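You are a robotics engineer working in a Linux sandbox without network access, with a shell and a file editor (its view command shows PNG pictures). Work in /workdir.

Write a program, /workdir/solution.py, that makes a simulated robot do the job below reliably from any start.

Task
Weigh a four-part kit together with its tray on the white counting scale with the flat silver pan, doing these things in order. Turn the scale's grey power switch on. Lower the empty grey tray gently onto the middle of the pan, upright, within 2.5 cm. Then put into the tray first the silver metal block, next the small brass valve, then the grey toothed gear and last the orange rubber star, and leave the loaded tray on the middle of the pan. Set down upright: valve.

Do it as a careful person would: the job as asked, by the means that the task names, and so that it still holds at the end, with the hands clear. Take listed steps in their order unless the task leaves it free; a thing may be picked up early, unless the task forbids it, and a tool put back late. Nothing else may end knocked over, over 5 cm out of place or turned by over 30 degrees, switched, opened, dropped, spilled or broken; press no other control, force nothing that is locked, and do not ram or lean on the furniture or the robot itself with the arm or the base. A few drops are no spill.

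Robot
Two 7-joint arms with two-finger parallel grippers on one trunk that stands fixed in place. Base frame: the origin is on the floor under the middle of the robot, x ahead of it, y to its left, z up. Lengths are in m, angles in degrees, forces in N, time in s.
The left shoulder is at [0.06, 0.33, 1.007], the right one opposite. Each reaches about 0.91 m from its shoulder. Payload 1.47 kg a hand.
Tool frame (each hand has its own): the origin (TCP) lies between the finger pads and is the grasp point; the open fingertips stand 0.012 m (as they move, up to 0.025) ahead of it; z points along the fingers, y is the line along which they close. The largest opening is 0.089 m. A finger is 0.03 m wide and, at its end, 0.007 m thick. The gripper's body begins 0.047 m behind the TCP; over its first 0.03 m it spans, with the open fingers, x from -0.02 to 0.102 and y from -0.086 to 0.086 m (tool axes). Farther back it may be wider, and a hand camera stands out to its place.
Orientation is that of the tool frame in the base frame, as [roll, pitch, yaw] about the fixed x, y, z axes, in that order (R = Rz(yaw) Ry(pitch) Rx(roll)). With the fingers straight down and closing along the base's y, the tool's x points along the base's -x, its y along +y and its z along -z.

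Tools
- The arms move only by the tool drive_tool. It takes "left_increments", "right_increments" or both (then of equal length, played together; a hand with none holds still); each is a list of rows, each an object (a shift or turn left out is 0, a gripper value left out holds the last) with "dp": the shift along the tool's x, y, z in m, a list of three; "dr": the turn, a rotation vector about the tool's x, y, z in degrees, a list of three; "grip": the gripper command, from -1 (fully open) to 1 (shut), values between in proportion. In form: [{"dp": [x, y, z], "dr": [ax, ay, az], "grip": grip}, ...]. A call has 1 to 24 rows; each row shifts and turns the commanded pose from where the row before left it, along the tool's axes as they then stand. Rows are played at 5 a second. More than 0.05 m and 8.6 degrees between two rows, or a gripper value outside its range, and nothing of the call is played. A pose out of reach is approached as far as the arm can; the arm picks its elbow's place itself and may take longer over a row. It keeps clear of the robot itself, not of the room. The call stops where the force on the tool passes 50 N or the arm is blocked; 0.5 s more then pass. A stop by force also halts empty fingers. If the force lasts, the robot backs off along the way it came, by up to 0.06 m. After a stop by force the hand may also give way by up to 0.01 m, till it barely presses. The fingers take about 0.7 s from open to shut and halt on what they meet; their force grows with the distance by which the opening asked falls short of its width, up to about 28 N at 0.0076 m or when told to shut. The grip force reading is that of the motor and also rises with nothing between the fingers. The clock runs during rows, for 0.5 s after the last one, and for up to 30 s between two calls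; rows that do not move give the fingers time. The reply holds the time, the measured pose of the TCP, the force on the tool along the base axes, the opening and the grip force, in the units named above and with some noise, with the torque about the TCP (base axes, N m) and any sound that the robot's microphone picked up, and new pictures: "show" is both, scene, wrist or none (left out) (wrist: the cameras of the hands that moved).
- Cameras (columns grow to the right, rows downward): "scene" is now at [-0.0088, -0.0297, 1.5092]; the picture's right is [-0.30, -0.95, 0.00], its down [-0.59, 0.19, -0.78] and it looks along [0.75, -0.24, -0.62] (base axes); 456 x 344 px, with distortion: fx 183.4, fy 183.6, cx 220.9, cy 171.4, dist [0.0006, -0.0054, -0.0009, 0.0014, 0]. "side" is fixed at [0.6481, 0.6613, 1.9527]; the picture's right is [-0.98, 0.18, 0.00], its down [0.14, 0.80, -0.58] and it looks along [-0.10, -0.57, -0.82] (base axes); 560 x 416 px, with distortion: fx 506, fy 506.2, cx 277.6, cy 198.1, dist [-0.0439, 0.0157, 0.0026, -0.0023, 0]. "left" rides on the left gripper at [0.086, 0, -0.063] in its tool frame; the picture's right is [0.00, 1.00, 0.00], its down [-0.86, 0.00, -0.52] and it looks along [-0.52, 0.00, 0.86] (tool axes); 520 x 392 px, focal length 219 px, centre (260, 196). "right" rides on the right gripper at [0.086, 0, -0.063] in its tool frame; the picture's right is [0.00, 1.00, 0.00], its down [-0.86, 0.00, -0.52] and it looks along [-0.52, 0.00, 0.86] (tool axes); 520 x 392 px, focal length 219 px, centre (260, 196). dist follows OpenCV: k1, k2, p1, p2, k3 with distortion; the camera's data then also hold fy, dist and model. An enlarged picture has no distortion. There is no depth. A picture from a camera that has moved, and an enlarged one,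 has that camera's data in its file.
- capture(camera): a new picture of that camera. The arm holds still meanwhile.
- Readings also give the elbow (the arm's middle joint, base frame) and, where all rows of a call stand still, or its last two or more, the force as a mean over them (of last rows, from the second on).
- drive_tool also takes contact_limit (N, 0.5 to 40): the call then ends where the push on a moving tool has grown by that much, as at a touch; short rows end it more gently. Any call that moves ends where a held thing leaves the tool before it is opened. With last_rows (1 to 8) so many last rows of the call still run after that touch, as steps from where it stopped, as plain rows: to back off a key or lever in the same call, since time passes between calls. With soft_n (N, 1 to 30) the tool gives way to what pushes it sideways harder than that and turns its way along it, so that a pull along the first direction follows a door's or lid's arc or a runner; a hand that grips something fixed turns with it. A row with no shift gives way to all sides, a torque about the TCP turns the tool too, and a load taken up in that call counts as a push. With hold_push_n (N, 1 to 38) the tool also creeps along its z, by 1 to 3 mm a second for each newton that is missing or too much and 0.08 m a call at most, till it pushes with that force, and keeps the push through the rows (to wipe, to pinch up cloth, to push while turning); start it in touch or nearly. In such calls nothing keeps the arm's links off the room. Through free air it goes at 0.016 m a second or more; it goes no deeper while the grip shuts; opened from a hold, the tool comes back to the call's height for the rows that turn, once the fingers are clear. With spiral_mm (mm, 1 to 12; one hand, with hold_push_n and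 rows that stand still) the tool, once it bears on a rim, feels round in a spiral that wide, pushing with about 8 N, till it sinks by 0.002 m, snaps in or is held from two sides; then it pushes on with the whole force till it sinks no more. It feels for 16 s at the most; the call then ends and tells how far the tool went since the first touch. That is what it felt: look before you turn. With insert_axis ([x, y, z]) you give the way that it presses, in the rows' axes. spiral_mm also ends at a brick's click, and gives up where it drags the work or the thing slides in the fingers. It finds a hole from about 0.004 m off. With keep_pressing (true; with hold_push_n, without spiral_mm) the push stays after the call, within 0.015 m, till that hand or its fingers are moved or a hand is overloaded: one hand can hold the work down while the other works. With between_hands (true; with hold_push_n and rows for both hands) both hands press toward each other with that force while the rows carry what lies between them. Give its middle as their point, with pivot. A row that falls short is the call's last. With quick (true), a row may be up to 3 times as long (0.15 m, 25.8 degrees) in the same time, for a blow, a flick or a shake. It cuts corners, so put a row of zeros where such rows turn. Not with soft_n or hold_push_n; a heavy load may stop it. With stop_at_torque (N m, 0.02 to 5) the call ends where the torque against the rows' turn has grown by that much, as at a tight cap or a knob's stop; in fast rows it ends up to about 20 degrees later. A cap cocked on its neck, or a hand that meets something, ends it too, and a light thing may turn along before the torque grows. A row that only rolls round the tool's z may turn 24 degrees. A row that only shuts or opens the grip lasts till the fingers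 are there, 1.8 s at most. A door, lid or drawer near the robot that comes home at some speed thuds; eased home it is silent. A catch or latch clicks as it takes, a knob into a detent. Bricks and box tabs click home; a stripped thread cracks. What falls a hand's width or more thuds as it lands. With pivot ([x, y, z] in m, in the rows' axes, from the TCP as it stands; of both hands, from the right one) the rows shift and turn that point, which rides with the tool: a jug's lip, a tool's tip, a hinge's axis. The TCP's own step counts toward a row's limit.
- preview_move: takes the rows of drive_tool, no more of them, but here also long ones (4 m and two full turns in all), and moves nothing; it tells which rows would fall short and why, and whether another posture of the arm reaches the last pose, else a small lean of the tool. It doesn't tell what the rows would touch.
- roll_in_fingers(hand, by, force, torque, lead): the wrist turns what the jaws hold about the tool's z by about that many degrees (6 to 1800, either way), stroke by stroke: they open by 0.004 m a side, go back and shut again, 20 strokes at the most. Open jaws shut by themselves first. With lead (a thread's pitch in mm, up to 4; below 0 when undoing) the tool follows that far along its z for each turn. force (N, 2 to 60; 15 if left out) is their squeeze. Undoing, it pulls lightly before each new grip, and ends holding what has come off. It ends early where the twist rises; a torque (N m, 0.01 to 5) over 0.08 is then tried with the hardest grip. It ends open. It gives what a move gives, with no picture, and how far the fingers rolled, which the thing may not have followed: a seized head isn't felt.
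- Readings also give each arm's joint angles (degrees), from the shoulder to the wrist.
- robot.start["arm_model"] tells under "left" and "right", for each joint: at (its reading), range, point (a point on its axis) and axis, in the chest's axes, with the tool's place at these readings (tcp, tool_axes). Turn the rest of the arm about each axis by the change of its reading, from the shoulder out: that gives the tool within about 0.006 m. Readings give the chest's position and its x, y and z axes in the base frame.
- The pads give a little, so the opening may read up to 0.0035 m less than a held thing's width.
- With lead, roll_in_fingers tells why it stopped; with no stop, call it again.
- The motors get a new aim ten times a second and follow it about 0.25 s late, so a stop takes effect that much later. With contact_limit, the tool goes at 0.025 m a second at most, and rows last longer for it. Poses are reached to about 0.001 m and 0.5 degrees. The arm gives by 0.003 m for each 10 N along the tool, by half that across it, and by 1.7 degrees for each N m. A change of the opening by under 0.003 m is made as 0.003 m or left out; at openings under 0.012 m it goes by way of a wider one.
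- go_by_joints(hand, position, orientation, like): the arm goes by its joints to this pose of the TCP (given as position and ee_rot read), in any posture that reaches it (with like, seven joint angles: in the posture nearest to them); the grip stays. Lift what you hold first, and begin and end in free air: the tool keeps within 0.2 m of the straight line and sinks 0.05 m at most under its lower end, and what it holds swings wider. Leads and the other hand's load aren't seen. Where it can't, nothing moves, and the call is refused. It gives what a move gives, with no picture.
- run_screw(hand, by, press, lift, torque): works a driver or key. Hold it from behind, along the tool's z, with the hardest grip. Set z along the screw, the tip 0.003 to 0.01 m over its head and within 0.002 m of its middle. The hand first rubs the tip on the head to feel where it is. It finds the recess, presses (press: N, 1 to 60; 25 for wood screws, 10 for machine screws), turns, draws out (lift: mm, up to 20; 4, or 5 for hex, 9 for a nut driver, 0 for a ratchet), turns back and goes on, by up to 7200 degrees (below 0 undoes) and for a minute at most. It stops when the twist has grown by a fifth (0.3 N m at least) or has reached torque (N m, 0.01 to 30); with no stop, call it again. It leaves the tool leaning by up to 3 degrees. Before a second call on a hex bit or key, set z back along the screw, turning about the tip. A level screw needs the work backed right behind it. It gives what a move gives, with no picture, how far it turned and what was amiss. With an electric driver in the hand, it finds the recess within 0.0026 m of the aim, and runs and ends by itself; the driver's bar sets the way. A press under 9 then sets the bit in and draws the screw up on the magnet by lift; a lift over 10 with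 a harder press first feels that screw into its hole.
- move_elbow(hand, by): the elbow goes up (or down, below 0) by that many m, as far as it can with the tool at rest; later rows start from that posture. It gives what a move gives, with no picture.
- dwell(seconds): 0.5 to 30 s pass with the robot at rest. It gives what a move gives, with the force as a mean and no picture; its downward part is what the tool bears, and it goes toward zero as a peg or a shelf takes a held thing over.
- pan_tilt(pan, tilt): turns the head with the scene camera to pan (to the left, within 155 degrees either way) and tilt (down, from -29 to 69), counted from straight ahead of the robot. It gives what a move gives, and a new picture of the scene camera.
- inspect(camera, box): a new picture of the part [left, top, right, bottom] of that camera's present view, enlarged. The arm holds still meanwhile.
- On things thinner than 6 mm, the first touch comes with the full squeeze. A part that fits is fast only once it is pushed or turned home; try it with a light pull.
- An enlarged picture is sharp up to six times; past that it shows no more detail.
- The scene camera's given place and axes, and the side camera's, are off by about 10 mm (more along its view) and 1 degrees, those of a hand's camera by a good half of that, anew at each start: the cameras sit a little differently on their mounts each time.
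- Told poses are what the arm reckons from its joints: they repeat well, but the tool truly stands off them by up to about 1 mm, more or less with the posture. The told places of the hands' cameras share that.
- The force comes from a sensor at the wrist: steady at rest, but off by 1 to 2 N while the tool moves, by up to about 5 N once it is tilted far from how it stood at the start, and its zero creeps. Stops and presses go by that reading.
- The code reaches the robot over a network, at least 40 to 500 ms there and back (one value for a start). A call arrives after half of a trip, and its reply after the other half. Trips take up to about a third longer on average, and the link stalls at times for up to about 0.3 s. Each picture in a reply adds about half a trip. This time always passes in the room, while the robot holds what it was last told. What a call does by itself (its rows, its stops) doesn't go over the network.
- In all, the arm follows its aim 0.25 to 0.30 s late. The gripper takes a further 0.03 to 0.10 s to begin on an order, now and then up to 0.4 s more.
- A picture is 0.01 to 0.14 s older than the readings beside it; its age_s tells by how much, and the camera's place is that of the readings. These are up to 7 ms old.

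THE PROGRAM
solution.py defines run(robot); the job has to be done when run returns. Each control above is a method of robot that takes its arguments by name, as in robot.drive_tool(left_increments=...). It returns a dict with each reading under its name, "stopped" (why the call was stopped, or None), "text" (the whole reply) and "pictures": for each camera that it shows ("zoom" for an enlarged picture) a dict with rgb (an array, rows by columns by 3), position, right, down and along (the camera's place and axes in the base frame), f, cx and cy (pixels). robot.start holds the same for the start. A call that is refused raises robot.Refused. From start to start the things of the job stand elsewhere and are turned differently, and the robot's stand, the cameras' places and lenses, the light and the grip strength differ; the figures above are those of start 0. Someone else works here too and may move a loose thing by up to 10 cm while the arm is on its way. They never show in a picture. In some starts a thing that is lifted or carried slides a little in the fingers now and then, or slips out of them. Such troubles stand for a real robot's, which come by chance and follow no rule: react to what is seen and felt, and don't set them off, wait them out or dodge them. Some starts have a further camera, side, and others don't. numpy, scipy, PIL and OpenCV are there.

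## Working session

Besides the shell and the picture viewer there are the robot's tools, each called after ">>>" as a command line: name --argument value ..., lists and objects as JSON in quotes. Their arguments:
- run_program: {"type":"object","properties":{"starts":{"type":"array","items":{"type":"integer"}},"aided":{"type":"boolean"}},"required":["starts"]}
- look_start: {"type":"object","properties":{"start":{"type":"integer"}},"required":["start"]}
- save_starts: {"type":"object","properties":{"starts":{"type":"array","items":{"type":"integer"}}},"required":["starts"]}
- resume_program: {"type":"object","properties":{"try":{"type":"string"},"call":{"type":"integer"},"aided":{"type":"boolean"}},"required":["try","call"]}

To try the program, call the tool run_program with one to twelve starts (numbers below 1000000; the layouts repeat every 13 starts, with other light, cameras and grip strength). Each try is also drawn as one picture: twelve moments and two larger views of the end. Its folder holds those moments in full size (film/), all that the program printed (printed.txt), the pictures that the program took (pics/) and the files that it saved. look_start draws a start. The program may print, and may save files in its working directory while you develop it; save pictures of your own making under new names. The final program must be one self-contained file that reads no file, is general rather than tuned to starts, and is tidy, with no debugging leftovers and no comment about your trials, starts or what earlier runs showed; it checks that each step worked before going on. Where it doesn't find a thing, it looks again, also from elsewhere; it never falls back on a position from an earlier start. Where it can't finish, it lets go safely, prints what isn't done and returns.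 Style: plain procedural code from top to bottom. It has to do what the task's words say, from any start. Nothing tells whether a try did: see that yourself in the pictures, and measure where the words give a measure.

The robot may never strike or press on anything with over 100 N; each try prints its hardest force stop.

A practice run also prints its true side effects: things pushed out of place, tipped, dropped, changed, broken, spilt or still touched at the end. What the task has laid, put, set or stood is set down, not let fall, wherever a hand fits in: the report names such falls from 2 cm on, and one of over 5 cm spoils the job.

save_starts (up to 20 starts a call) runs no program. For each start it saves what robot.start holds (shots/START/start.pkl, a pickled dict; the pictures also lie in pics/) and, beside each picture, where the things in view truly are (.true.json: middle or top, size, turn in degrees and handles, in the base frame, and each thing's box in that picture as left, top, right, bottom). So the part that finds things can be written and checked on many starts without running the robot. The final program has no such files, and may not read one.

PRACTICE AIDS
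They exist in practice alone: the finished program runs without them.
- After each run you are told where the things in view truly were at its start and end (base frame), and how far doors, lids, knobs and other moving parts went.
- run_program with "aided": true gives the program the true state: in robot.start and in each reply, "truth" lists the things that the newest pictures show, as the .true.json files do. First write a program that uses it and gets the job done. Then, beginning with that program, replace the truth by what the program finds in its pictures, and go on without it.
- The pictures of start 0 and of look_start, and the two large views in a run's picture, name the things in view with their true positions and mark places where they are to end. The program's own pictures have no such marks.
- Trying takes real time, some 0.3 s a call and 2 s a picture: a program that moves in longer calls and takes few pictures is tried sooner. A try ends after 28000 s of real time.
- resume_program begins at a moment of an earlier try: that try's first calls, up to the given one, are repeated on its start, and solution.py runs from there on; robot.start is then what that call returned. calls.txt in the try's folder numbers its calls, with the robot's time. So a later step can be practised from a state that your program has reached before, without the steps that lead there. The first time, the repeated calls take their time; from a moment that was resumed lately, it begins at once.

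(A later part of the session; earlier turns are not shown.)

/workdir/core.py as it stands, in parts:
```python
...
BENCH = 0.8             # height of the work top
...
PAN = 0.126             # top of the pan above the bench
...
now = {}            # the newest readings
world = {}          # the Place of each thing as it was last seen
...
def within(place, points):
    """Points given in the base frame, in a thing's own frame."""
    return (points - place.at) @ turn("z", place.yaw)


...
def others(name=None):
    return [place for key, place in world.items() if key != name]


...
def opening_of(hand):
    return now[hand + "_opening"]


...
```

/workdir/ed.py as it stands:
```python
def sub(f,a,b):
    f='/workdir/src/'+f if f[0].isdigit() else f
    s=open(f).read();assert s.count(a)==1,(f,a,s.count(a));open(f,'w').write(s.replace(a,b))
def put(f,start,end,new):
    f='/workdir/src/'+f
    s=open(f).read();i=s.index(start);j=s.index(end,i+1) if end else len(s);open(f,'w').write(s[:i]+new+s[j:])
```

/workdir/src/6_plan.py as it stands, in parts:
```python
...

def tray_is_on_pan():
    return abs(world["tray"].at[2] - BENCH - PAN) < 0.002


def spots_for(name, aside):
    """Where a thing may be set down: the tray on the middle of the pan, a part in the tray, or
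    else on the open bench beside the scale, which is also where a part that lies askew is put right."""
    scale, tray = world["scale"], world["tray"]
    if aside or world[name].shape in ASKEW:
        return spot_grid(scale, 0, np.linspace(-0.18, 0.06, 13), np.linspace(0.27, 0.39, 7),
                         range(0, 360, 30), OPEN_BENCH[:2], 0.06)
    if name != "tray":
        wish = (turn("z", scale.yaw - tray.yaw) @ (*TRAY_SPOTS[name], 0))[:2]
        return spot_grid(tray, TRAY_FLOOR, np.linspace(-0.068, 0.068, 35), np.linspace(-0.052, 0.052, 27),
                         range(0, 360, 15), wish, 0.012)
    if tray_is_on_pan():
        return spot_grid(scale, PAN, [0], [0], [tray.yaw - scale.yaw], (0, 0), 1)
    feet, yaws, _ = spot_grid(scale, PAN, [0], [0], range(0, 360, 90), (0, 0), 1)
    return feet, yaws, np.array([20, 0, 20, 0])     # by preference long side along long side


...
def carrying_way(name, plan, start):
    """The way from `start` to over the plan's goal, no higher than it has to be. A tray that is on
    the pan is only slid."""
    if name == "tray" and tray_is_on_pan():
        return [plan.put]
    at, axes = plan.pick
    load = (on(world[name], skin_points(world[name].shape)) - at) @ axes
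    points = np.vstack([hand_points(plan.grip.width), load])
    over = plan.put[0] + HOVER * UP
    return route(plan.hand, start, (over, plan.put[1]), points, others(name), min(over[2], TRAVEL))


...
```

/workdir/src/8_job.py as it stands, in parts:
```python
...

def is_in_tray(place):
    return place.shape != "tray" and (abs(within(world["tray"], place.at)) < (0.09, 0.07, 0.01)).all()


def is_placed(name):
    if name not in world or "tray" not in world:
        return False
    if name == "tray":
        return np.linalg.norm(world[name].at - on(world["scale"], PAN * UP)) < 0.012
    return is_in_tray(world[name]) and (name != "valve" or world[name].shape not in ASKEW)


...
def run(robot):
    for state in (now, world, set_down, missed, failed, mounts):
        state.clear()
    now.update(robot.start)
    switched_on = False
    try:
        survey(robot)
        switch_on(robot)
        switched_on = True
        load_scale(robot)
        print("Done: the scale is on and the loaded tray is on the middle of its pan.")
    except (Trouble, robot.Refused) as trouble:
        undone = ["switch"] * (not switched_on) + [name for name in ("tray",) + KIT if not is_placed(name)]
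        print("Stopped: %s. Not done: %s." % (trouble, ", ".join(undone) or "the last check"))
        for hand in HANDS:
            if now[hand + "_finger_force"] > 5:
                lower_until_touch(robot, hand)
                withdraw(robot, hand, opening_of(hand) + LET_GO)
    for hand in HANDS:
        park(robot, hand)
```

>>> run_program --starts '[150,154]' --aided true

```text
start 150: the program ran to its end; ended at 1127 s after 470 calls; force stops 0; side effects: none; picture: runs/037_start150/film.png
truly, at the start (base frame, m): counting scale power switch middle [0.326, -0.147, 0.843], turned to 0.0 degrees (shut 0.0, open 90.0); counting tray middle [0.381, -0.561, 0.82], turned -90.0 degrees; scale pan top [0.48, -0.25, 0.926], turned -90.0 degrees; valve block middle [0.55, 0.173, 0.822], turned -140.0 degrees; counting tray top [0.381, -0.561, 0.804], turned -90.0 degrees; poppet valve middle [0.31, -0.21, 0.82], turned 45.0 degrees; hardened pump gear middle [0.376, -0.057, 0.809], turned -48.0 degrees; coupling spider middle [0.371, 0.14, 0.807], turned -131.0 degrees; scale pan middle [0.48, -0.25, 0.921], slid to -0.0 (shut 0.0, open 0.005); counting scale sample button middle [0.329, -0.305, 0.84], slid to -0.0 (shut 0.0, open 0.004); poppet stem middle [0.31, -0.21, 0.854], slid to -0.0 (shut 0.0, open 0.008); counting scale tare button middle [0.329, -0.245, 0.84], slid to -0.0 (shut 0.0, open 0.004); silencer middle [0.61, 0.011, 0.827], turned 90.0 degrees; air decay tester sealing pad middle [0.52, 0.41, 1.06], slid to 0.0 (shut 0.0, open 0.08)
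truly, at the end (base frame, m): counting scale power switch middle [0.326, -0.147, 0.843], turned to 0.0 degrees (shut 0.0, open 90.0); counting tray middle [0.48, -0.251, 0.946], turned 0.0 degrees; scale pan top [0.48, -0.25, 0.926], turned -90.0 degrees; valve block middle [0.509, -0.291, 0.952], turned 0.0 degrees; counting tray top [0.48, -0.251, 0.93], turned 0.0 degrees; poppet valve middle [0.31, -0.21, 0.82], turned 45.0 degrees; hardened pump gear middle [0.454, -0.219, 0.939], turned -147.0 degrees; coupling spider middle [0.371, 0.14, 0.807], turned -131.0 degrees; scale pan middle [0.48, -0.25, 0.921], slid to 0.0004 (shut 0.0, open 0.005); poppet stem middle [0.31, -0.21, 0.854], slid to -0.0 (shut 0.0, open 0.008); counting scale tare button middle [0.329, -0.245, 0.84], slid to -0.0 (shut 0.0, open 0.004); counting scale sample button middle [0.329, -0.305, 0.84], slid to -0.0 (shut 0.0, open 0.004); air decay tester sealing pad middle [0.52, 0.41, 1.06], slid to 0.0 (shut 0.0, open 0.08)
truly, parts that move: counting scale power switch turns from 0 (shut) to 90 (open) degrees: 0 at the start, 0 to 0 on the way, 0 at the end; scale pan slides from 0 (shut) to 5 (open) mm: -0 at the start, -0 to 0.4 on the way, 0.4 at the end; counting scale sample button slides from 0 (shut) to 4 (open) mm: -0 at the start, -0 to -0 on the way, -0 at the end; poppet stem slides from 0 (shut) to 8 (open) mm: -0 at the start, -0 to -0 on the way, -0 at the end; counting scale tare button slides from 0 (shut) to 4 (open) mm: -0 at the start, -0 to -0 on the way, -0 at the end; air decay tester sealing pad slides from 0 (shut) to 80 (open) mm: 0 at the start, 0 to 0 on the way, 0 at the end; air decay tester test button slides from 0 (shut) to 4 (open) mm: -0 at the start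, -0 to -0 on the way, -0 at the end; length gauge power switch turns from 0 (shut) to 90 (open) degrees: 0 at the start, 0 to 0 on the way, 0 at the end

start 154: the program ran to its end; ended at 1025 s after 446 calls; force stops 0; side effects: none; picture: runs/037_start154/film.png
truly, at the start (base frame, m): counting scale power switch middle [0.444, -0.37, 0.843], turned to 0.0 degrees (shut 0.0, open 90.0); counting tray middle [0.381, -0.791, 0.82], turned -135.0 degrees; scale pan top [0.481, -0.552, 0.926], turned -135.0 degrees; valve block middle [0.682, -0.144, 0.822], turned -115.0 degrees; counting tray top [0.381, -0.791, 0.804], turned -135.0 degrees; poppet valve middle [0.503, -0.313, 0.82], turned 58.0 degrees; hardened pump gear middle [0.784, -0.019, 0.809], turned 135.0 degrees; coupling spider middle [0.626, -0.352, 0.807], turned 96.0 degrees; scale pan middle [0.481, -0.552, 0.921], slid to -0.0 (shut 0.0, open 0.005); counting scale sample button middle [0.335, -0.484, 0.84], slid to -0.0 (shut 0.0, open 0.004); counting scale tare button middle [0.377, -0.441, 0.84], slid to -0.0 (shut 0.0, open 0.004); poppet stem middle [0.503, -0.313, 0.854], slid to -0.0 (shut 0.0, open 0.008)
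truly, at the end (base frame, m): counting scale power switch middle [0.444, -0.37, 0.843], turned to 0.0 degrees (shut 0.0, open 90.0); counting tray middle [0.481, -0.552, 0.946], turned -45.0 degrees; scale pan top [0.481, -0.552, 0.926], turned -135.0 degrees; valve block middle [0.472, -0.599, 0.952], turned -45.0 degrees; counting tray top [0.481, -0.552, 0.93], turned -45.0 degrees; poppet valve middle [0.503, -0.313, 0.82], turned 58.0 degrees; hardened pump gear middle [0.484, -0.51, 0.939], turned -84.0 degrees; coupling spider middle [0.626, -0.352, 0.807], turned 96.0 degrees; scale pan middle [0.481, -0.552, 0.921], slid to 0.0004 (shut 0.0, open 0.005); counting scale tare button middle [0.377, -0.441, 0.84], slid to -0.0 (shut 0.0, open 0.004); counting scale sample button middle [0.335, -0.484, 0.84], slid to -0.0 (shut 0.0, open 0.004); poppet stem middle [0.503, -0.313, 0.854], slid to -0.0 (shut 0.0, open 0.008)
truly, parts that move: counting scale power switch turns from 0 (shut) to 90 (open) degrees: 0 at the start, 0 to 0 on the way, 0 at the end; scale pan slides from 0 (shut) to 5 (open) mm: -0 at the start, -0 to 0.4 on the way, 0.4 at the end; counting scale sample button slides from 0 (shut) to 4 (open) mm: -0 at the start, -0 to -0 on the way, -0 at the end; counting scale tare button slides from 0 (shut) to 4 (open) mm: -0 at the start, -0 to -0 on the way, -0 at the end; poppet stem slides from 0 (shut) to 8 (open) mm: -0 at the start, -0 to -0 on the way, -0 at the end; length gauge power switch turns from 0 (shut) to 90 (open) degrees: 0 at the start, 0 to 0 on the way, 0 at the end; length gauge probe slides from 0 (shut) to 80 (open) mm: 0 at the start, 0 to 0 on the way, 0 at the end; coils drawer slides from 0 (shut) to 359 (open) mm: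 0 at the start, 0 to 0 on the way, 0 at the end
```

```bash
cd /workdir; for d in runs/037*; do echo == $d; grep -v "   see\|near\|ARM\|  stop\|grip True" $d/dev.txt | cut -c1-120; done
```

```text
== runs/037_start150
survey ['scale -0,-0,0/0', 'tester 0,0,0/-0']
STATE tray tray [-0.099 -0.311  0.   ] tilt 0
137.4 tray right cost 1.9 open 0.028 lean 0 twist -44 3 [0.    0.    0.126] 47.4s
STATE block block upside down [0.071 0.423 0.   ] tilt 0
206.7 block right cost 18.2 open 0.062 lean 58 twist -6 39 [-0.1   0.31  0.  ] 4.8s
STATE block block on its end [-0.101  0.308  0.   ] tilt 90
293.9 block left cost 4.9 open 0.074 lean -22 twist -48 40 [-0.1   0.31  0.  ] 8.4s
STATE block block upside down [-0.099  0.31   0.   ] tilt 180
387.2 block right cost 4.3 open 0.074 lean -22 twist -50 -19 [-0.1   0.29  0.  ] 23.4s
STATE block block on its end [-0.1   0.29  0.  ] tilt 90
484.0 block right cost 3.0 open 0.074 lean -22 twist -19 -20 [-0.1   0.31  0.  ] 23.5s
STATE block block [-0.101  0.31   0.   ] tilt 0
579.3 block right cost 3.8 open 0.074 lean 0 twist -21 -5 [ 0.028 -0.041  0.13 ] 18.8s
STATE gear gear upside down [-0.103  0.193  0.   ] tilt 0
652.1 gear right cost 4.9 open 0.083 lean -22 twist 54 -20 [-0.1   0.29  0.  ] 4.7s
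STATE gear gear on its rim [-0.094  0.294  0.   ] tilt 90
764.1 gear right cost 3.0 open 0.083 lean -22 twist -20 -20 [-0.1   0.31  0.  ] 24.6s
STATE gear gear upside down [-0.1    0.311  0.   ] tilt 180
860.6 gear right cost 4.0 open 0.083 lean -22 twist 5 -20 [-0.1   0.29  0.  ] 21.7s
STATE gear gear on its rim [-0.097  0.288  0.   ] tilt 90
959.6 gear right cost 3.0 open 0.083 lean -22 twist -19 -20 [-0.1   0.31  0.  ] 25.1s
STATE gear gear [-0.099  0.311  0.   ] tilt 0
1054.1 gear right cost 2.2 open 0.083 lean 0 twist -3 -31 [-0.028  0.031  0.13 ] 18.5s
Done {'tray': 0, 'block': 0, 'valve': 0, 'gear': 0, 'star': 0}
== runs/037_start154
survey ['scale -1,-0,0/0', 'tester -1,-2,0/0']
STATE tray tray [ 0.098 -0.24   0.   ] tilt 0
130.0 tray right cost 2.0 open 0.028 lean 0 twist 18 75 [0.    0.    0.126] 47.6s
STATE block block upside down [-0.145  0.431  0.   ] tilt 0
201.3 block right cost 7.8 open 0.062 lean -22 twist -131 -52 [-0.1   0.31  0.  ] 4.0s
STATE block block on its end [-0.098  0.31   0.   ] tilt 90
273.7 block right cost 3.3 open 0.074 lean -22 twist -51 -22 [-0.1   0.31  0.  ] 6.2s
STATE block block upside down [-0.099  0.31   0.   ] tilt 180
361.4 block right cost 4.8 open 0.074 lean -22 twist -22 -52 [-0.1   0.31  0.  ] 11.5s
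STATE block block on its end [-0.099  0.31   0.   ] tilt 90
441.1 block right cost 3.3 open 0.074 lean -22 twist -51 -22 [-0.1   0.31  0.  ] 7.0s
STATE block block [-0.098  0.31   0.   ] tilt 0
530.7 block right cost 3.9 open 0.074 lean 0 twist -22 -12 [ 0.028 -0.039  0.13 ] 3.5s
STATE block block [-0.147  0.284  0.   ] tilt 0
541.7 block right cost 3.5 open 0.074 lean 0 twist -23 -12 [ 0.028 -0.039  0.13 ] 3.5s
STATE gear gear upside down [-0.161  0.592  0.   ] tilt 0
612.4 gear right cost 9.8 open 0.083 lean -30 twist 155 -53 [-0.1   0.31  0.  ] 4.1s
STATE gear gear on its rim [-0.093  0.32   0.   ] tilt 90
713.7 gear right cost 3.5 open 0.083 lean -22 twist -52 -22 [-0.1   0.31  0.  ] 8.7s
STATE gear gear upside down [-0.099  0.311  0.   ] tilt 180
797.3 gear right cost 4.4 open 0.083 lean -22 twist -54 -53 [-0.1   0.31  0.  ] 5.1s
STATE gear gear on its rim [-0.099  0.308  0.   ] tilt 90
866.4 gear right cost 4.7 open 0.083 lean -22 twist -49 -22 [-0.1   0.31  0.  ] 9.4s
STATE gear gear [-0.098  0.311  0.   ] tilt 0
955.1 gear right cost 2.5 open 0.083 lean 0 twist -60 -37 [-0.028  0.033  0.13 ] 3.3s
Done {'tray': 0, 'block': 0, 'valve': 0, 'gear': 0, 'star': 0}
```

```bash
cd /workdir && python3 - <<'E'
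from ed import *
sub('6_plan.py','''def tray_is_on_pan():
    return abs(world["tray"].at[2] - BENCH - PAN) < 0.002
''','''def is_in_tray(place):
    return place.shape != "tray" and (abs(within(world["tray"], place.at)) < (0.09, 0.07, 0.01)).all()


def is_slid(name):
    """Whether this is the tray, loaded and on the pan: it is then slid rather than lifted."""
    return name == "tray" and world[name].at[2] > BENCH + PAN / 2 and any(map(is_in_tray, others(name)))
''')
sub('6_plan.py','    if tray_is_on_pan():\n','    if is_slid(name):\n')
sub('6_plan.py','''    """The way from `start` to over the plan's goal, no higher than it has to be. A tray that is on
    the pan is only slid."""
    if name == "tray" and tray_is_on_pan():''','''    """The way from `start` to over the plan's goal, no higher than it has to be."""
    if is_slid(name):''')
sub('7_pick.py','if name == "tray" and tray_is_on_pan():','if is_slid(name):')
put('8_job.py','def is_in_tray(','def is_placed(','')
sub('8_job.py','''if now[hand + "_finger_force"] > 5:''','''if now[hand + "_finger_force"] > 5 and opening_of(hand) > 0.002:''')
E
sh build.sh dev_log.py; cat sm.sh
```

```text
1461 solution.py
for d in runs/$1_*; do echo "== $d"; grep -E "ARM|NOT|Stop|Done|slip|back|longer|gripped|no plan|passed|blocked|TILT|DROP|fallen|block [uo]" $d/dev.txt | uniq -c | cut -c5-130; echo "   shorts $(grep -c short $d/dev.txt)"; done
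```

>>> run_program --starts '[156,157,158,159,160,161,162,163,164,165,166,168]' --aided true

```text
start 156: the program ran to its end; ended at 616 s after 296 calls; force stops 0; side effects: stock spider tipped; picture: runs/038_start156/film.png
truly, at the start (base frame, m): counting scale power switch middle [0.526, 0.003, 0.843], turned to 0.0 degrees (shut 0.0, open 90.0); counting tray middle [0.533, -0.415, 0.82], turned -90.0 degrees; scale pan top [0.68, -0.1, 0.926], turned -90.0 degrees; valve block middle [0.722, 0.265, 0.822], turned 153.0 degrees; counting tray top [0.533, -0.415, 0.804], turned -90.0 degrees; poppet valve middle [0.749, 0.143, 0.82], turned -168.0 degrees; hardened pump gear middle [0.621, 0.274, 0.809], turned 180.0 degrees; coupling spider middle [0.517, 0.237, 0.807], turned 91.0 degrees; counting scale tare button middle [0.529, -0.095, 0.84], slid to -0.0 (shut 0.0, open 0.004); counting scale sample button middle [0.529, -0.155, 0.84], slid to -0.0 (shut 0.0, open 0.004); scale pan middle [0.68, -0.1, 0.921], slid to -0.0 (shut 0.0, open 0.005)
truly, at the end (base frame, m): counting scale power switch middle [0.526, 0.004, 0.843], turned to 90.0 degrees (shut 0.0, open 90.0); counting tray middle [0.681, -0.103, 0.945], turned 0.0 degrees; scale pan top [0.68, -0.1, 0.925], turned -90.0 degrees; valve block middle [0.709, -0.131, 0.952], turned 74.0 degrees; counting tray top [0.681, -0.103, 0.929], turned 0.0 degrees; poppet valve middle [0.721, -0.054, 0.949], turned -167.0 degrees; hardened pump gear middle [0.652, -0.071, 0.938], turned 167.0 degrees; coupling spider middle [0.64, -0.148, 0.936], turned 83.0 degrees; length gauge probe middle [0.7, -0.82, 1.099], slid to 0.0 (shut 0.0, open 0.08)
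truly, parts that move: counting scale power switch turns from 0 (shut) to 90 (open) degrees: 0 at the start, 0 to 90 on the way, 90 at the end; counting scale tare button slides from 0 (shut) to 4 (open) mm: -0 at the start, -0 to -0 on the way, -0 at the end; counting scale sample button slides from 0 (shut) to 4 (open) mm: -0 at the start, -0 to -0 on the way, -0 at the end; scale pan slides from 0 (shut) to 5 (open) mm: -0 at the start, -0 to 0.5 on the way, 0.5 at the end; air decay tester sealing pad slides from 0 (shut) to 80 (open) mm: 0 at the start, 0 to 0 on the way, 0 at the end; length gauge power switch turns from 0 (shut) to 90 (open) degrees: 0 at the start, 0 to 0 on the way, 0 at the end; length gauge probe slides from 0 (shut) to 80 (open) mm: 0 at the start, 0 to 0 on the way, 0 at the end; poppet stem slides from 0 (shut) to 8 (open) mm: -0 at the start, -0 to -0 on the way, -0 at the end

start 157: the program ran to its end; ended at 507 s after 262 calls; force stops 0; side effects: none; picture: runs/038_start157/film.png
truly, at the start (base frame, m): counting scale power switch middle [0.576, 0.053, 0.843], turned to 0.0 degrees (shut 0.0, open 90.0); counting tray middle [0.811, -0.376, 0.82], turned -90.0 degrees; scale pan top [0.73, -0.05, 0.926], turned -90.0 degrees; valve block middle [0.753, 0.212, 0.822], turned 131.0 degrees; counting tray top [0.811, -0.376, 0.804], turned -90.0 degrees; poppet valve middle [0.52, -0.055, 0.82], turned -162.0 degrees; hardened pump gear middle [0.601, 0.375, 0.809], turned 7.0 degrees; coupling spider middle [0.528, 0.295, 0.807], turned -154.0 degrees; poppet stem middle [0.52, -0.055, 0.854], slid to -0.0 (shut 0.0, open 0.008); counting scale tare button middle [0.579, -0.045, 0.84], slid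 to -0.0 (shut 0.0, open 0.004); counting scale sample button middle [0.579, -0.105, 0.84], slid to -0.0 (shut 0.0, open 0.004); scale pan middle [0.73, -0.05, 0.921], slid to -0.0 (shut 0.0, open 0.005)
truly, at the end (base frame, m): counting scale power switch middle [0.576, 0.054, 0.843], turned to 90.0 degrees (shut 0.0, open 90.0); counting tray middle [0.728, -0.049, 0.945], turned 0.0 degrees; scale pan top [0.73, -0.05, 0.925], turned -90.0 degrees; valve block middle [0.75, -0.086, 0.952], turned 165.0 degrees; counting tray top [0.728, -0.049, 0.929], turned 0.0 degrees; poppet valve middle [0.764, -0.004, 0.949], turned 171.0 degrees; hardened pump gear middle [0.699, -0.017, 0.938], turned -17.0 degrees; coupling spider middle [0.684, -0.088, 0.936], turned 165.0 degrees
truly, parts that move: counting scale power switch turns from 0 (shut) to 90 (open) degrees: 0 at the start, 0 to 90 on the way, 90 at the end; poppet stem slides from 0 (shut) to 8 (open) mm: -0 at the start, -0 to -0 on the way, -0 at the end; counting scale tare button slides from 0 (shut) to 4 (open) mm: -0 at the start, -0 to -0 on the way, -0 at the end; counting scale sample button slides from 0 (shut) to 4 (open) mm: -0 at the start, -0 to -0 on the way, -0 at the end; scale pan slides from 0 (shut) to 5 (open) mm: -0 at the start, -0 to 0.6 on the way, 0.5 at the end; length gauge power switch turns from 0 (shut) to 90 (open) degrees: 0 at the start, 0 to 0 on the way, 0 at the end; length gauge probe slides from 0 (shut) to 80 (open) mm: 0 at the start, 0 to 0 on the way, 0 at the end; coils drawer slides from 0 (shut) to 359 (open) mm: 0 at the start, 0 to 0 on the way, 0 at the end

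start 158: the program ran to its end; ended at 597 s after 288 calls; force stops 0; side effects: none; picture: runs/038_start158/film.png
truly, at the start (base frame, m): counting scale power switch middle [0.426, -0.147, 0.843], turned to 0.0 degrees (shut 0.0, open 90.0); counting tray middle [0.486, -0.548, 0.82], turned -90.0 degrees; scale pan top [0.58, -0.25, 0.926], turned -90.0 degrees; valve block middle [0.374, -0.051, 0.822], turned 60.0 degrees; counting tray top [0.486, -0.548, 0.804], turned -90.0 degrees; poppet valve middle [0.436, 0.21, 0.82], turned 98.0 degrees; hardened pump gear middle [0.39, 0.329, 0.809], turned 89.0 degrees; coupling spider middle [0.631, -0.051, 0.807], turned -54.0 degrees; counting scale tare button middle [0.429, -0.245, 0.84], slid to -0.0 (shut 0.0, open 0.004); scale pan middle [0.58, -0.25, 0.921], slid to -0.0 (shut 0.0, open 0.005); poppet stem middle [0.436, 0.21, 0.854], slid to -0.0 (shut 0.0, open 0.008); counting scale sample button middle [0.429, -0.305, 0.84], slid to -0.0 (shut 0.0, open 0.004); silencer middle [0.678, 0.07, 0.827], turned 90.0 degrees
truly, at the end (base frame, m): counting scale power switch middle [0.426, -0.147, 0.843], turned to 90.0 degrees (shut 0.0, open 90.0); counting tray middle [0.58, -0.249, 0.945], turned 0.0 degrees; scale pan top [0.58, -0.25, 0.925], turned -90.0 degrees; valve block middle [0.607, -0.289, 0.952], turned 0.0 degrees; counting tray top [0.58, -0.249, 0.929], turned 0.0 degrees; poppet valve middle [0.624, -0.205, 0.949], turned 115.0 degrees; hardened pump gear middle [0.552, -0.216, 0.938], turned 22.0 degrees; coupling spider middle [0.539, -0.297, 0.936], turned -134.0 degrees
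truly, parts that move: counting scale power switch turns from 0 (shut) to 90 (open) degrees: 0 at the start, 0 to 90 on the way, 90 at the end; counting scale tare button slides from 0 (shut) to 4 (open) mm: -0 at the start, -0 to -0 on the way, -0 at the end; scale pan slides from 0 (shut) to 5 (open) mm: -0 at the start, -0 to 0.5 on the way, 0.5 at the end; poppet stem slides from 0 (shut) to 8 (open) mm: -0 at the start, -0 to -0 on the way, -0 at the end; counting scale sample button slides from 0 (shut) to 4 (open) mm: -0 at the start, -0 to -0 on the way, -0 at the end; air decay tester sealing pad slides from 0 (shut) to 80 (open) mm: 0 at the start, 0 to 0 on the way, 0 at the end; air decay tester test button slides from 0 (shut) to 4 (open) mm: -0 at the start, -0 to -0 on the way, -0 at the end; air decay tester power switch turns from 0 (shut) to 90 (open) degrees: 0 at the start, 0 to 0 on the way, 0 at the end

start 159: the program ran to its end; ended at 777 s after 342 calls; force stops 0; side effects: none; picture: runs/038_start159/film.png
truly, at the start (base frame, m): counting scale power switch middle [0.444, -0.37, 0.843], turned to 0.0 degrees (shut 0.0, open 90.0); counting tray middle [0.142, -0.675, 0.82], turned -135.0 degrees; scale pan top [0.481, -0.552, 0.926], turned -135.0 degrees; valve block middle [0.63, -0.2, 0.822], turned -169.0 degrees; counting tray top [0.142, -0.675, 0.804], turned -135.0 degrees; poppet valve middle [0.566, -0.274, 0.82], turned 47.0 degrees; hardened pump gear middle [0.704, -0.099, 0.809], turned 13.0 degrees; coupling spider middle [0.651, -0.418, 0.807], turned -61.0 degrees; scale pan middle [0.481, -0.552, 0.921], slid to -0.0 (shut 0.0, open 0.005); counting scale tare button middle [0.377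, -0.441, 0.84], slid to -0.0 (shut 0.0, open 0.004); counting scale sample button middle [0.335, -0.484, 0.84], slid to -0.0 (shut 0.0, open 0.004); poppet stem middle [0.566, -0.274, 0.854], slid to -0.0 (shut 0.0, open 0.008)
truly, at the end (base frame, m): counting scale power switch middle [0.445, -0.369, 0.843], turned to 90.0 degrees (shut 0.0, open 90.0); counting tray middle [0.48, -0.551, 0.945], turned -45.0 degrees; scale pan top [0.481, -0.552, 0.925], turned -135.0 degrees; valve block middle [0.471, -0.601, 0.952], turned 135.0 degrees; counting tray top [0.48, -0.551, 0.929], turned -45.0 degrees; poppet valve middle [0.542, -0.551, 0.949], turned 45.0 degrees; hardened pump gear middle [0.483, -0.509, 0.938], turned 27.0 degrees; coupling spider middle [0.418, -0.558, 0.936], turned -118.0 degrees; poppet stem middle [0.542, -0.551, 0.983], slid to -0.0 (shut 0.0, open 0.008)
truly, parts that move: counting scale power switch turns from 0 (shut) to 90 (open) degrees: 0 at the start, 0 to 90 on the way, 90 at the end; scale pan slides from 0 (shut) to 5 (open) mm: -0 at the start, -0 to 0.5 on the way, 0.5 at the end; counting scale tare button slides from 0 (shut) to 4 (open) mm: -0 at the start, -0 to -0 on the way, -0 at the end; counting scale sample button slides from 0 (shut) to 4 (open) mm: -0 at the start, -0 to -0 on the way, -0 at the end; poppet stem slides from 0 (shut) to 8 (open) mm: -0 at the start, -0 to -0 on the way, -0 at the end; length gauge power switch turns from 0 (shut) to 90 (open) degrees: 0 at the start, 0 to 0 on the way, 0 at the end; length gauge probe slides from 0 (shut) to 80 (open) mm: 0 at the start, 0 to 0 on the way, 0 at the end; coils drawer slides from 0 (shut) to 359 (open) mm: 0 at the start, 0 to 0 on the way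, 0 at the end

start 160: the program ran to its end; ended at 583 s after 266 calls; force stops 0; side effects: none; picture: runs/038_start160/film.png
truly, at the start (base frame, m): counting scale power switch middle [0.476, 0.053, 0.843], turned to 0.0 degrees (shut 0.0, open 90.0); counting tray middle [0.502, -0.303, 0.82], turned -90.0 degrees; scale pan top [0.63, -0.05, 0.926], turned -90.0 degrees; valve block middle [0.712, 0.172, 0.822], turned -100.0 degrees; counting tray top [0.502, -0.303, 0.804], turned -90.0 degrees; poppet valve middle [0.66, 0.285, 0.82], turned 120.0 degrees; hardened pump gear middle [0.481, 0.576, 0.809], turned -101.0 degrees; coupling spider middle [0.612, 0.165, 0.807], turned -47.0 degrees; counting scale tare button middle [0.479, -0.045, 0.84], slid to -0.0 (shut 0.0, open 0.004); scale pan middle [0.63, -0.05, 0.921], slid to -0.0 (shut 0.0, open 0.005); counting scale sample button middle [0.479, -0.105, 0.84], slid to -0.0 (shut 0.0, open 0.004); poppet stem middle [0.66, 0.285, 0.854], slid to -0.0 (shut 0.0, open 0.008)
truly, at the end (base frame, m): counting scale power switch middle [0.476, 0.054, 0.843], turned to 90.0 degrees (shut 0.0, open 90.0); counting tray middle [0.628, -0.05, 0.945], turned 0.0 degrees; scale pan top [0.63, -0.05, 0.925], turned -90.0 degrees; valve block middle [0.655, -0.09, 0.952], turned 0.0 degrees; counting tray top [0.628, -0.05, 0.929], turned 0.0 degrees; poppet valve middle [0.668, -0.003, 0.949], turned 127.0 degrees; hardened pump gear middle [0.598, -0.018, 0.938], turned -139.0 degrees; coupling spider middle [0.586, -0.095, 0.936], turned 6.0 degrees; length gauge probe middle [0.65, -0.77, 1.099], slid to 0.0 (shut 0.0, open 0.08); air decay tester sealing pad middle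 [0.67, 0.61, 1.06], slid to 0.0 (shut 0.0, open 0.08)
truly, parts that move: counting scale power switch turns from 0 (shut) to 90 (open) degrees: 0 at the start, 0 to 90 on the way, 90 at the end; counting scale tare button slides from 0 (shut) to 4 (open) mm: -0 at the start, -0 to -0 on the way, -0 at the end; scale pan slides from 0 (shut) to 5 (open) mm: -0 at the start, -0 to 0.5 on the way, 0.5 at the end; counting scale sample button slides from 0 (shut) to 4 (open) mm: -0 at the start, -0 to -0 on the way, -0 at the end; poppet stem slides from 0 (shut) to 8 (open) mm: -0 at the start, -0 to -0 on the way, -0 at the end; air decay tester sealing pad slides from 0 (shut) to 80 (open) mm: 0 at the start, 0 to 0 on the way, 0 at the end; length gauge power switch turns from 0 (shut) to 90 (open) degrees: 0 at the start, 0 to 0 on the way, 0 at the end; length gauge probe slides from 0 (shut) to 80 (open) mm: 0 at the start, 0 to 0 on the way, 0 at the end

start 161: the program ran to its end; ended at 515 s after 263 calls; force stops 0; side effects: none; picture: runs/038_start161/film.png
truly, at the start (base frame, m): counting scale power switch middle [0.526, 0.053, 0.843], turned to 0.0 degrees (shut 0.0, open 90.0); counting tray middle [0.742, -0.388, 0.82], turned -90.0 degrees; scale pan top [0.68, -0.05, 0.926], turned -90.0 degrees; valve block middle [0.524, 0.148, 0.822], turned -127.0 degrees; counting tray top [0.742, -0.388, 0.804], turned -90.0 degrees; poppet valve middle [0.61, 0.165, 0.82], turned -53.0 degrees; hardened pump gear middle [0.465, 0.355, 0.809], turned -14.0 degrees; coupling spider middle [0.719, 0.21, 0.807], turned -109.0 degrees; counting scale sample button middle [0.529, -0.105, 0.84], slid to -0.0 (shut 0.0, open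 0.004); counting scale tare button middle [0.529, -0.045, 0.84], slid to -0.0 (shut 0.0, open 0.004); poppet stem middle [0.61, 0.165, 0.854], slid to -0.0 (shut 0.0, open 0.008); scale pan middle [0.68, -0.05, 0.921], slid to -0.0 (shut 0.0, open 0.005)
truly, at the end (base frame, m): counting scale power switch middle [0.526, 0.054, 0.843], turned to 90.0 degrees (shut 0.0, open 90.0); counting tray middle [0.681, -0.051, 0.945], turned 0.0 degrees; scale pan top [0.68, -0.05, 0.925], turned -90.0 degrees; valve block middle [0.718, -0.083, 0.952], turned -90.0 degrees; counting tray top [0.681, -0.051, 0.929], turned 0.0 degrees; poppet valve middle [0.724, -0.004, 0.949], turned -6.0 degrees; hardened pump gear middle [0.652, -0.016, 0.938], turned -13.0 degrees; coupling spider middle [0.649, -0.096, 0.936], turned -129.0 degrees; length gauge probe middle [0.7, -0.77, 1.099], slid to 0.0 (shut 0.0, open 0.08)
truly, parts that move: counting scale power switch turns from 0 (shut) to 90 (open) degrees: 0 at the start, 0 to 90 on the way, 90 at the end; counting scale sample button slides from 0 (shut) to 4 (open) mm: -0 at the start, -0 to -0 on the way, -0 at the end; counting scale tare button slides from 0 (shut) to 4 (open) mm: -0 at the start, -0 to -0 on the way, -0 at the end; poppet stem slides from 0 (shut) to 8 (open) mm: -0 at the start, -0 to -0 on the way, -0 at the end; scale pan slides from 0 (shut) to 5 (open) mm: -0 at the start, -0 to 0.5 on the way, 0.5 at the end; air decay tester sealing pad slides from 0 (shut) to 80 (open) mm: 0 at the start, 0 to 0 on the way, 0 at the end; length gauge power switch turns from 0 (shut) to 90 (open) degrees: 0 at the start, 0 to 0 on the way, 0 at the end; length gauge probe slides from 0 (shut) to 80 (open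) mm: 0 at the start, 0 to 0 on the way, 0 at the end

start 162: the program ran to its end; ended at 468 s after 247 calls; force stops 0; side effects: none; picture: runs/038_start162/film.png
truly, at the start (base frame, m): counting scale power switch middle [0.444, -0.37, 0.843], turned to 0.0 degrees (shut 0.0, open 90.0); counting tray middle [0.324, -0.807, 0.82], turned -135.0 degrees; scale pan top [0.481, -0.552, 0.926], turned -135.0 degrees; valve block middle [0.779, -0.246, 0.822], turned -71.0 degrees; counting tray top [0.324, -0.807, 0.804], turned -135.0 degrees; poppet valve middle [0.553, -0.266, 0.82], turned -14.0 degrees; hardened pump gear middle [0.619, -0.108, 0.809], turned 138.0 degrees; coupling spider middle [0.672, -0.409, 0.807], turned -101.0 degrees; scale pan middle [0.481, -0.552, 0.921], slid to -0.0 (shut 0.0, open 0.005); counting scale sample button middle [0.335, -0.484, 0.84], slid to -0.0 (shut 0.0, open 0.004); counting scale tare button middle [0.377, -0.441, 0.84], slid to -0.0 (shut 0.0, open 0.004); poppet stem middle [0.553, -0.266, 0.854], slid to -0.0 (shut 0.0, open 0.008)
truly, at the end (base frame, m): counting scale power switch middle [0.445, -0.369, 0.843], turned to 90.0 degrees (shut 0.0, open 90.0); counting tray middle [0.479, -0.551, 0.945], turned -45.0 degrees; scale pan top [0.481, -0.552, 0.925], turned -135.0 degrees; valve block middle [0.483, -0.599, 0.952], turned -135.0 degrees; counting tray top [0.479, -0.551, 0.929], turned -45.0 degrees; poppet valve middle [0.546, -0.549, 0.949], turned -12.0 degrees; hardened pump gear middle [0.486, -0.512, 0.938], turned 132.0 degrees; coupling spider middle [0.42, -0.554, 0.936], turned -75.0 degrees; poppet stem middle [0.546, -0.549, 0.983], slid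 to -0.0 (shut 0.0, open 0.008)
truly, parts that move: counting scale power switch turns from 0 (shut) to 90 (open) degrees: 0 at the start, 0 to 90 on the way, 90 at the end; scale pan slides from 0 (shut) to 5 (open) mm: -0 at the start, -0 to 0.5 on the way, 0.5 at the end; counting scale sample button slides from 0 (shut) to 4 (open) mm: -0 at the start, -0 to -0 on the way, -0 at the end; counting scale tare button slides from 0 (shut) to 4 (open) mm: -0 at the start, -0 to -0 on the way, -0 at the end; poppet stem slides from 0 (shut) to 8 (open) mm: -0 at the start, -0 to -0 on the way, -0 at the end; length gauge power switch turns from 0 (shut) to 90 (open) degrees: 0 at the start, 0 to 0 on the way, 0 at the end; length gauge probe slides from 0 (shut) to 80 (open) mm: 0 at the start, 0 to 0 on the way, 0 at the end; coils drawer slides from 0 (shut) to 359 (open) mm: 0 at the start, 0 to 0 on the way, 0 at the end

start 163: the program ran to its end; ended at 650 s after 336 calls; force stops 0; side effects: none; picture: runs/038_start163/film.png
truly, at the start (base frame, m): counting scale power switch middle [0.326, -0.147, 0.843], turned to 0.0 degrees (shut 0.0, open 90.0); counting tray middle [0.381, -0.561, 0.82], turned -90.0 degrees; scale pan top [0.48, -0.25, 0.926], turned -90.0 degrees; valve block middle [0.55, 0.173, 0.822], turned -140.0 degrees; counting tray top [0.381, -0.561, 0.804], turned -90.0 degrees; poppet valve middle [0.31, -0.21, 0.82], turned 45.0 degrees; hardened pump gear middle [0.376, -0.057, 0.809], turned -48.0 degrees; coupling spider middle [0.371, 0.14, 0.807], turned -131.0 degrees; scale pan middle [0.48, -0.25, 0.921], slid to -0.0 (shut 0.0, open 0.005); poppet stem middle [0.31, -0.21, 0.854], slid to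 -0.0 (shut 0.0, open 0.008); silencer middle [0.61, 0.011, 0.827], turned 90.0 degrees; counting scale sample button middle [0.329, -0.305, 0.84], slid to -0.0 (shut 0.0, open 0.004); counting scale tare button middle [0.329, -0.245, 0.84], slid to -0.0 (shut 0.0, open 0.004); air decay tester sealing pad middle [0.52, 0.41, 1.06], slid to 0.0 (shut 0.0, open 0.08)
truly, at the end (base frame, m): counting scale power switch middle [0.326, -0.146, 0.843], turned to 90.0 degrees (shut 0.0, open 90.0); counting tray middle [0.478, -0.249, 0.945], turned 1.0 degrees; scale pan top [0.48, -0.25, 0.925], turned -90.0 degrees; valve block middle [0.507, -0.287, 0.952], turned -179.0 degrees; counting tray top [0.478, -0.249, 0.929], turned 1.0 degrees; poppet valve middle [0.52, -0.203, 0.949], turned 41.0 degrees; hardened pump gear middle [0.45, -0.217, 0.938], turned -147.0 degrees; coupling spider middle [0.437, -0.293, 0.936], turned -148.0 degrees; length gauge probe middle [0.5, -0.97, 1.099], slid to 0.0 (shut 0.0, open 0.08); air decay tester sealing pad middle [0.52, 0.41, 1.06], slid to 0.0 (shut 0.0, open 0.08)
truly, parts that move: counting scale power switch turns from 0 (shut) to 90 (open) degrees: 0 at the start, 0 to 90 on the way, 90 at the end; scale pan slides from 0 (shut) to 5 (open) mm: -0 at the start, -0 to 0.6 on the way, 0.5 at the end; poppet stem slides from 0 (shut) to 8 (open) mm: -0 at the start, -0 to -0 on the way, -0 at the end; counting scale sample button slides from 0 (shut) to 4 (open) mm: -0 at the start, -0 to -0 on the way, -0 at the end; counting scale tare button slides from 0 (shut) to 4 (open) mm: -0 at the start, -0 to -0 on the way, -0 at the end; air decay tester sealing pad slides from 0 (shut) to 80 (open) mm: 0 at the start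, 0 to 0 on the way, 0 at the end; air decay tester test button slides from 0 (shut) to 4 (open) mm: -0 at the start, -0 to -0 on the way, -0 at the end; air decay tester power switch turns from 0 (shut) to 90 (open) degrees: 0 at the start, 0 to 0 on the way, 0 at the end

start 164: the program ran to its end; ended at 536 s after 265 calls; force stops 0; side effects: none; picture: runs/038_start164/film.png
truly, at the start (base frame, m): counting scale power switch middle [0.476, 0.053, 0.843], turned to 0.0 degrees (shut 0.0, open 90.0); counting tray middle [0.646, -0.292, 0.82], turned -90.0 degrees; scale pan top [0.63, -0.05, 0.926], turned -90.0 degrees; valve block middle [0.482, 0.473, 0.822], turned -146.0 degrees; counting tray top [0.646, -0.292, 0.804], turned -90.0 degrees; poppet valve middle [0.542, 0.143, 0.82], turned 70.0 degrees; hardened pump gear middle [0.655, 0.262, 0.809], turned -170.0 degrees; coupling spider middle [0.565, 0.294, 0.807], turned 165.0 degrees; poppet stem middle [0.542, 0.143, 0.854], slid to -0.0 (shut 0.0, open 0.008); counting scale tare button middle [0.479, -0.045, 0.84], slid to -0.0 (shut 0.0, open 0.004); counting scale sample button middle [0.479, -0.105, 0.84], slid to -0.0 (shut 0.0, open 0.004); scale pan middle [0.63, -0.05, 0.921], slid to -0.0 (shut 0.0, open 0.005)
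truly, at the end (base frame, m): counting scale power switch middle [0.476, 0.054, 0.843], turned to 90.0 degrees (shut 0.0, open 90.0); counting tray middle [0.628, -0.048, 0.945], turned 0.0 degrees; scale pan top [0.63, -0.05, 0.925], turned -90.0 degrees; valve block middle [0.655, -0.088, 0.952], turned -180.0 degrees; counting tray top [0.628, -0.048, 0.929], turned 0.0 degrees; poppet valve middle [0.671, -0.002, 0.949], turned 157.0 degrees; hardened pump gear middle [0.6, -0.015, 0.938], turned -178.0 degrees; coupling spider middle [0.592, -0.095, 0.936], turned 176.0 degrees; length gauge probe middle [0.65, -0.77, 1.099], slid to 0.0 (shut 0.0, open 0.08); air decay tester sealing pad middle [0.67, 0.61, 1.06], slid to 0.0 (shut 0.0, open 0.08)
truly, parts that move: counting scale power switch turns from 0 (shut) to 90 (open) degrees: 0 at the start, 0 to 90 on the way, 90 at the end; poppet stem slides from 0 (shut) to 8 (open) mm: -0 at the start, -0 to -0 on the way, -0 at the end; counting scale tare button slides from 0 (shut) to 4 (open) mm: -0 at the start, -0 to -0 on the way, -0 at the end; counting scale sample button slides from 0 (shut) to 4 (open) mm: -0 at the start, -0 to -0 on the way, -0 at the end; scale pan slides from 0 (shut) to 5 (open) mm: -0 at the start, -0 to 0.5 on the way, 0.5 at the end; air decay tester sealing pad slides from 0 (shut) to 80 (open) mm: 0 at the start, 0 to 0 on the way, 0 at the end; length gauge power switch turns from 0 (shut) to 90 (open) degrees: 0 at the start, 0 to 0 on the way, 0 at the end; length gauge probe slides from 0 (shut) to 80 (open) mm: 0 at the start, 0 to 0 on the way, 0 at the end

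start 165: the program ran to its end; ended at 556 s after 286 calls; force stops 0; side effects: none; picture: runs/038_start165/film.png
truly, at the start (base frame, m): counting scale power switch middle [0.476, 0.003, 0.843], turned to 0.0 degrees (shut 0.0, open 90.0); counting tray middle [0.72, -0.428, 0.82], turned -90.0 degrees; scale pan top [0.63, -0.1, 0.926], turned -90.0 degrees; valve block middle [0.576, 0.255, 0.822], turned -27.0 degrees; counting tray top [0.72, -0.428, 0.804], turned -90.0 degrees; poppet valve middle [0.412, 0.336, 0.82], turned -46.0 degrees; hardened pump gear middle [0.614, 0.127, 0.809], turned -157.0 degrees; coupling spider middle [0.665, 0.285, 0.807], turned -81.0 degrees; counting scale sample button middle [0.479, -0.155, 0.84], slid to -0.0 (shut 0.0, open 0.004); counting scale tare button middle [0.479, -0.095, 0.84], slid to -0.0 (shut 0.0, open 0.004); scale pan middle [0.63, -0.1, 0.921], slid to -0.0 (shut 0.0, open 0.005); poppet stem middle [0.412, 0.336, 0.854], slid to -0.0 (shut 0.0, open 0.008)
truly, at the end (base frame, m): counting scale power switch middle [0.476, 0.004, 0.843], turned to 90.0 degrees (shut 0.0, open 90.0); counting tray middle [0.63, -0.102, 0.945], turned 0.0 degrees; scale pan top [0.63, -0.1, 0.925], turned -90.0 degrees; valve block middle [0.665, -0.135, 0.952], turned -91.0 degrees; counting tray top [0.63, -0.102, 0.929], turned 0.0 degrees; poppet valve middle [0.673, -0.054, 0.949], turned -79.0 degrees; hardened pump gear middle [0.602, -0.069, 0.938], turned -113.0 degrees; coupling spider middle [0.593, -0.145, 0.936], turned -129.0 degrees; length gauge probe middle [0.65, -0.82, 1.099], slid to 0.0 (shut 0.0, open 0.08); air decay tester sealing pad middle [0.67, 0.56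, 1.06], slid to 0.0 (shut 0.0, open 0.08)
truly, parts that move: counting scale power switch turns from 0 (shut) to 90 (open) degrees: 0 at the start, 0 to 90 on the way, 90 at the end; counting scale sample button slides from 0 (shut) to 4 (open) mm: -0 at the start, -0 to -0 on the way, -0 at the end; counting scale tare button slides from 0 (shut) to 4 (open) mm: -0 at the start, -0 to -0 on the way, -0 at the end; scale pan slides from 0 (shut) to 5 (open) mm: -0 at the start, -0 to 0.5 on the way, 0.5 at the end; poppet stem slides from 0 (shut) to 8 (open) mm: -0 at the start, -0 to -0 on the way, -0 at the end; air decay tester sealing pad slides from 0 (shut) to 80 (open) mm: 0 at the start, 0 to 0 on the way, 0 at the end; length gauge power switch turns from 0 (shut) to 90 (open) degrees: 0 at the start, 0 to 0 on the way, 0 at the end; length gauge probe slides from 0 (shut) to 80 (open) mm: 0 at the start, 0 to 0 on the way, 0 at the end

start 166: the program ran to its end; ended at 563 s after 255 calls; force stops 0; side effects: none; picture: runs/038_start166/film.png
truly, at the start (base frame, m): counting scale power switch middle [0.476, 0.003, 0.843], turned to 0.0 degrees (shut 0.0, open 90.0); counting tray middle [0.593, -0.342, 0.82], turned -90.0 degrees; scale pan top [0.63, -0.1, 0.926], turned -90.0 degrees; valve block middle [0.508, 0.327, 0.822], turned -143.0 degrees; counting tray top [0.593, -0.342, 0.804], turned -90.0 degrees; poppet valve middle [0.628, 0.102, 0.82], turned 87.0 degrees; hardened pump gear middle [0.412, 0.26, 0.809], turned 90.0 degrees; coupling spider middle [0.468, 0.157, 0.807], turned -9.0 degrees; counting scale sample button middle [0.479, -0.155, 0.84], slid to -0.0 (shut 0.0, open 0.004); counting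 scale tare button middle [0.479, -0.095, 0.84], slid to -0.0 (shut 0.0, open 0.004); scale pan middle [0.63, -0.1, 0.921], slid to -0.0 (shut 0.0, open 0.005); poppet stem middle [0.628, 0.102, 0.854], slid to -0.0 (shut 0.0, open 0.008)
truly, at the end (base frame, m): counting scale power switch middle [0.476, 0.004, 0.843], turned to 90.0 degrees (shut 0.0, open 90.0); counting tray middle [0.629, -0.099, 0.945], turned 0.0 degrees; scale pan top [0.63, -0.1, 0.925], turned -90.0 degrees; valve block middle [0.658, -0.139, 0.952], turned -179.0 degrees; counting tray top [0.629, -0.099, 0.929], turned 0.0 degrees; poppet valve middle [0.666, -0.054, 0.949], turned 166.0 degrees; hardened pump gear middle [0.603, -0.067, 0.938], turned 63.0 degrees; coupling spider middle [0.589, -0.144, 0.936], turned -9.0 degrees; length gauge probe middle [0.65, -0.82, 1.099], slid to 0.0 (shut 0.0, open 0.08); air decay tester sealing pad middle [0.67, 0.56, 1.06], slid to 0.0 (shut 0.0, open 0.08)
truly, parts that move: counting scale power switch turns from 0 (shut) to 90 (open) degrees: 0 at the start, 0 to 90 on the way, 90 at the end; counting scale sample button slides from 0 (shut) to 4 (open) mm: -0 at the start, -0 to -0 on the way, -0 at the end; counting scale tare button slides from 0 (shut) to 4 (open) mm: -0 at the start, -0 to -0 on the way, -0 at the end; scale pan slides from 0 (shut) to 5 (open) mm: -0 at the start, -0 to 0.5 on the way, 0.5 at the end; poppet stem slides from 0 (shut) to 8 (open) mm: -0 at the start, -0 to -0 on the way, -0 at the end; air decay tester sealing pad slides from 0 (shut) to 80 (open) mm: 0 at the start, 0 to 0 on the way, 0 at the end; length gauge power switch turns from 0 (shut) to 90 (open) degrees: 0 at the start, 0 to 0 on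 the way, 0 at the end; length gauge probe slides from 0 (shut) to 80 (open) mm: 0 at the start, 0 to 0 on the way, 0 at the end

start 168: the program ran to its end; ended at 732 s after 353 calls; force stops 0; side effects: none; picture: runs/038_start168/film.png
truly, at the start (base frame, m): counting scale power switch middle [0.526, 0.053, 0.843], turned to 0.0 degrees (shut 0.0, open 90.0); counting tray middle [0.718, -0.36, 0.82], turned -90.0 degrees; scale pan top [0.68, -0.05, 0.926], turned -90.0 degrees; valve block middle [0.55, 0.181, 0.822], turned 13.0 degrees; counting tray top [0.718, -0.36, 0.804], turned -90.0 degrees; poppet valve middle [0.723, 0.269, 0.82], turned -69.0 degrees; hardened pump gear middle [0.549, 0.438, 0.809], turned -171.0 degrees; coupling spider middle [0.799, 0.153, 0.807], turned 1.0 degrees; counting scale tare button middle [0.529, -0.045, 0.84], slid to -0.0 (shut 0.0, open 0.004); counting scale sample button middle [0.529, -0.105, 0.84], slid to -0.0 (shut 0.0, open 0.004); scale pan middle [0.68, -0.05, 0.921], slid to -0.0 (shut 0.0, open 0.005)
truly, at the end (base frame, m): counting scale power switch middle [0.526, 0.054, 0.843], turned to 90.0 degrees (shut 0.0, open 90.0); counting tray middle [0.68, -0.051, 0.945], turned 0.0 degrees; scale pan top [0.68, -0.05, 0.925], turned -90.0 degrees; valve block middle [0.716, -0.082, 0.952], turned 90.0 degrees; counting tray top [0.68, -0.051, 0.929], turned 0.0 degrees; poppet valve middle [0.723, -0.002, 0.949], turned 6.0 degrees; hardened pump gear middle [0.653, -0.014, 0.938], turned -113.0 degrees; coupling spider middle [0.644, -0.096, 0.936], turned 46.0 degrees; length gauge probe middle [0.7, -0.77, 1.099], slid to 0.0 (shut 0.0, open 0.08)
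truly, parts that move: counting scale power switch turns from 0 (shut) to 90 (open) degrees: 0 at the start, 0 to 90 on the way, 90 at the end; counting scale tare button slides from 0 (shut) to 4 (open) mm: -0 at the start, -0 to -0 on the way, -0 at the end; counting scale sample button slides from 0 (shut) to 4 (open) mm: -0 at the start, -0 to -0 on the way, -0 at the end; scale pan slides from 0 (shut) to 5 (open) mm: -0 at the start, -0 to 0.5 on the way, 0.5 at the end; air decay tester sealing pad slides from 0 (shut) to 80 (open) mm: 0 at the start, 0 to 0 on the way, 0 at the end; length gauge power switch turns from 0 (shut) to 90 (open) degrees: 0 at the start, 0 to 0 on the way, 0 at the end; length gauge probe slides from 0 (shut) to 80 (open) mm: 0 at the start, 0 to 0 on the way, 0 at the end; poppet stem slides from 0 (shut) to 8 (open) mm: -0 at the start, -0 to -0 on the way, -0 at the end
```

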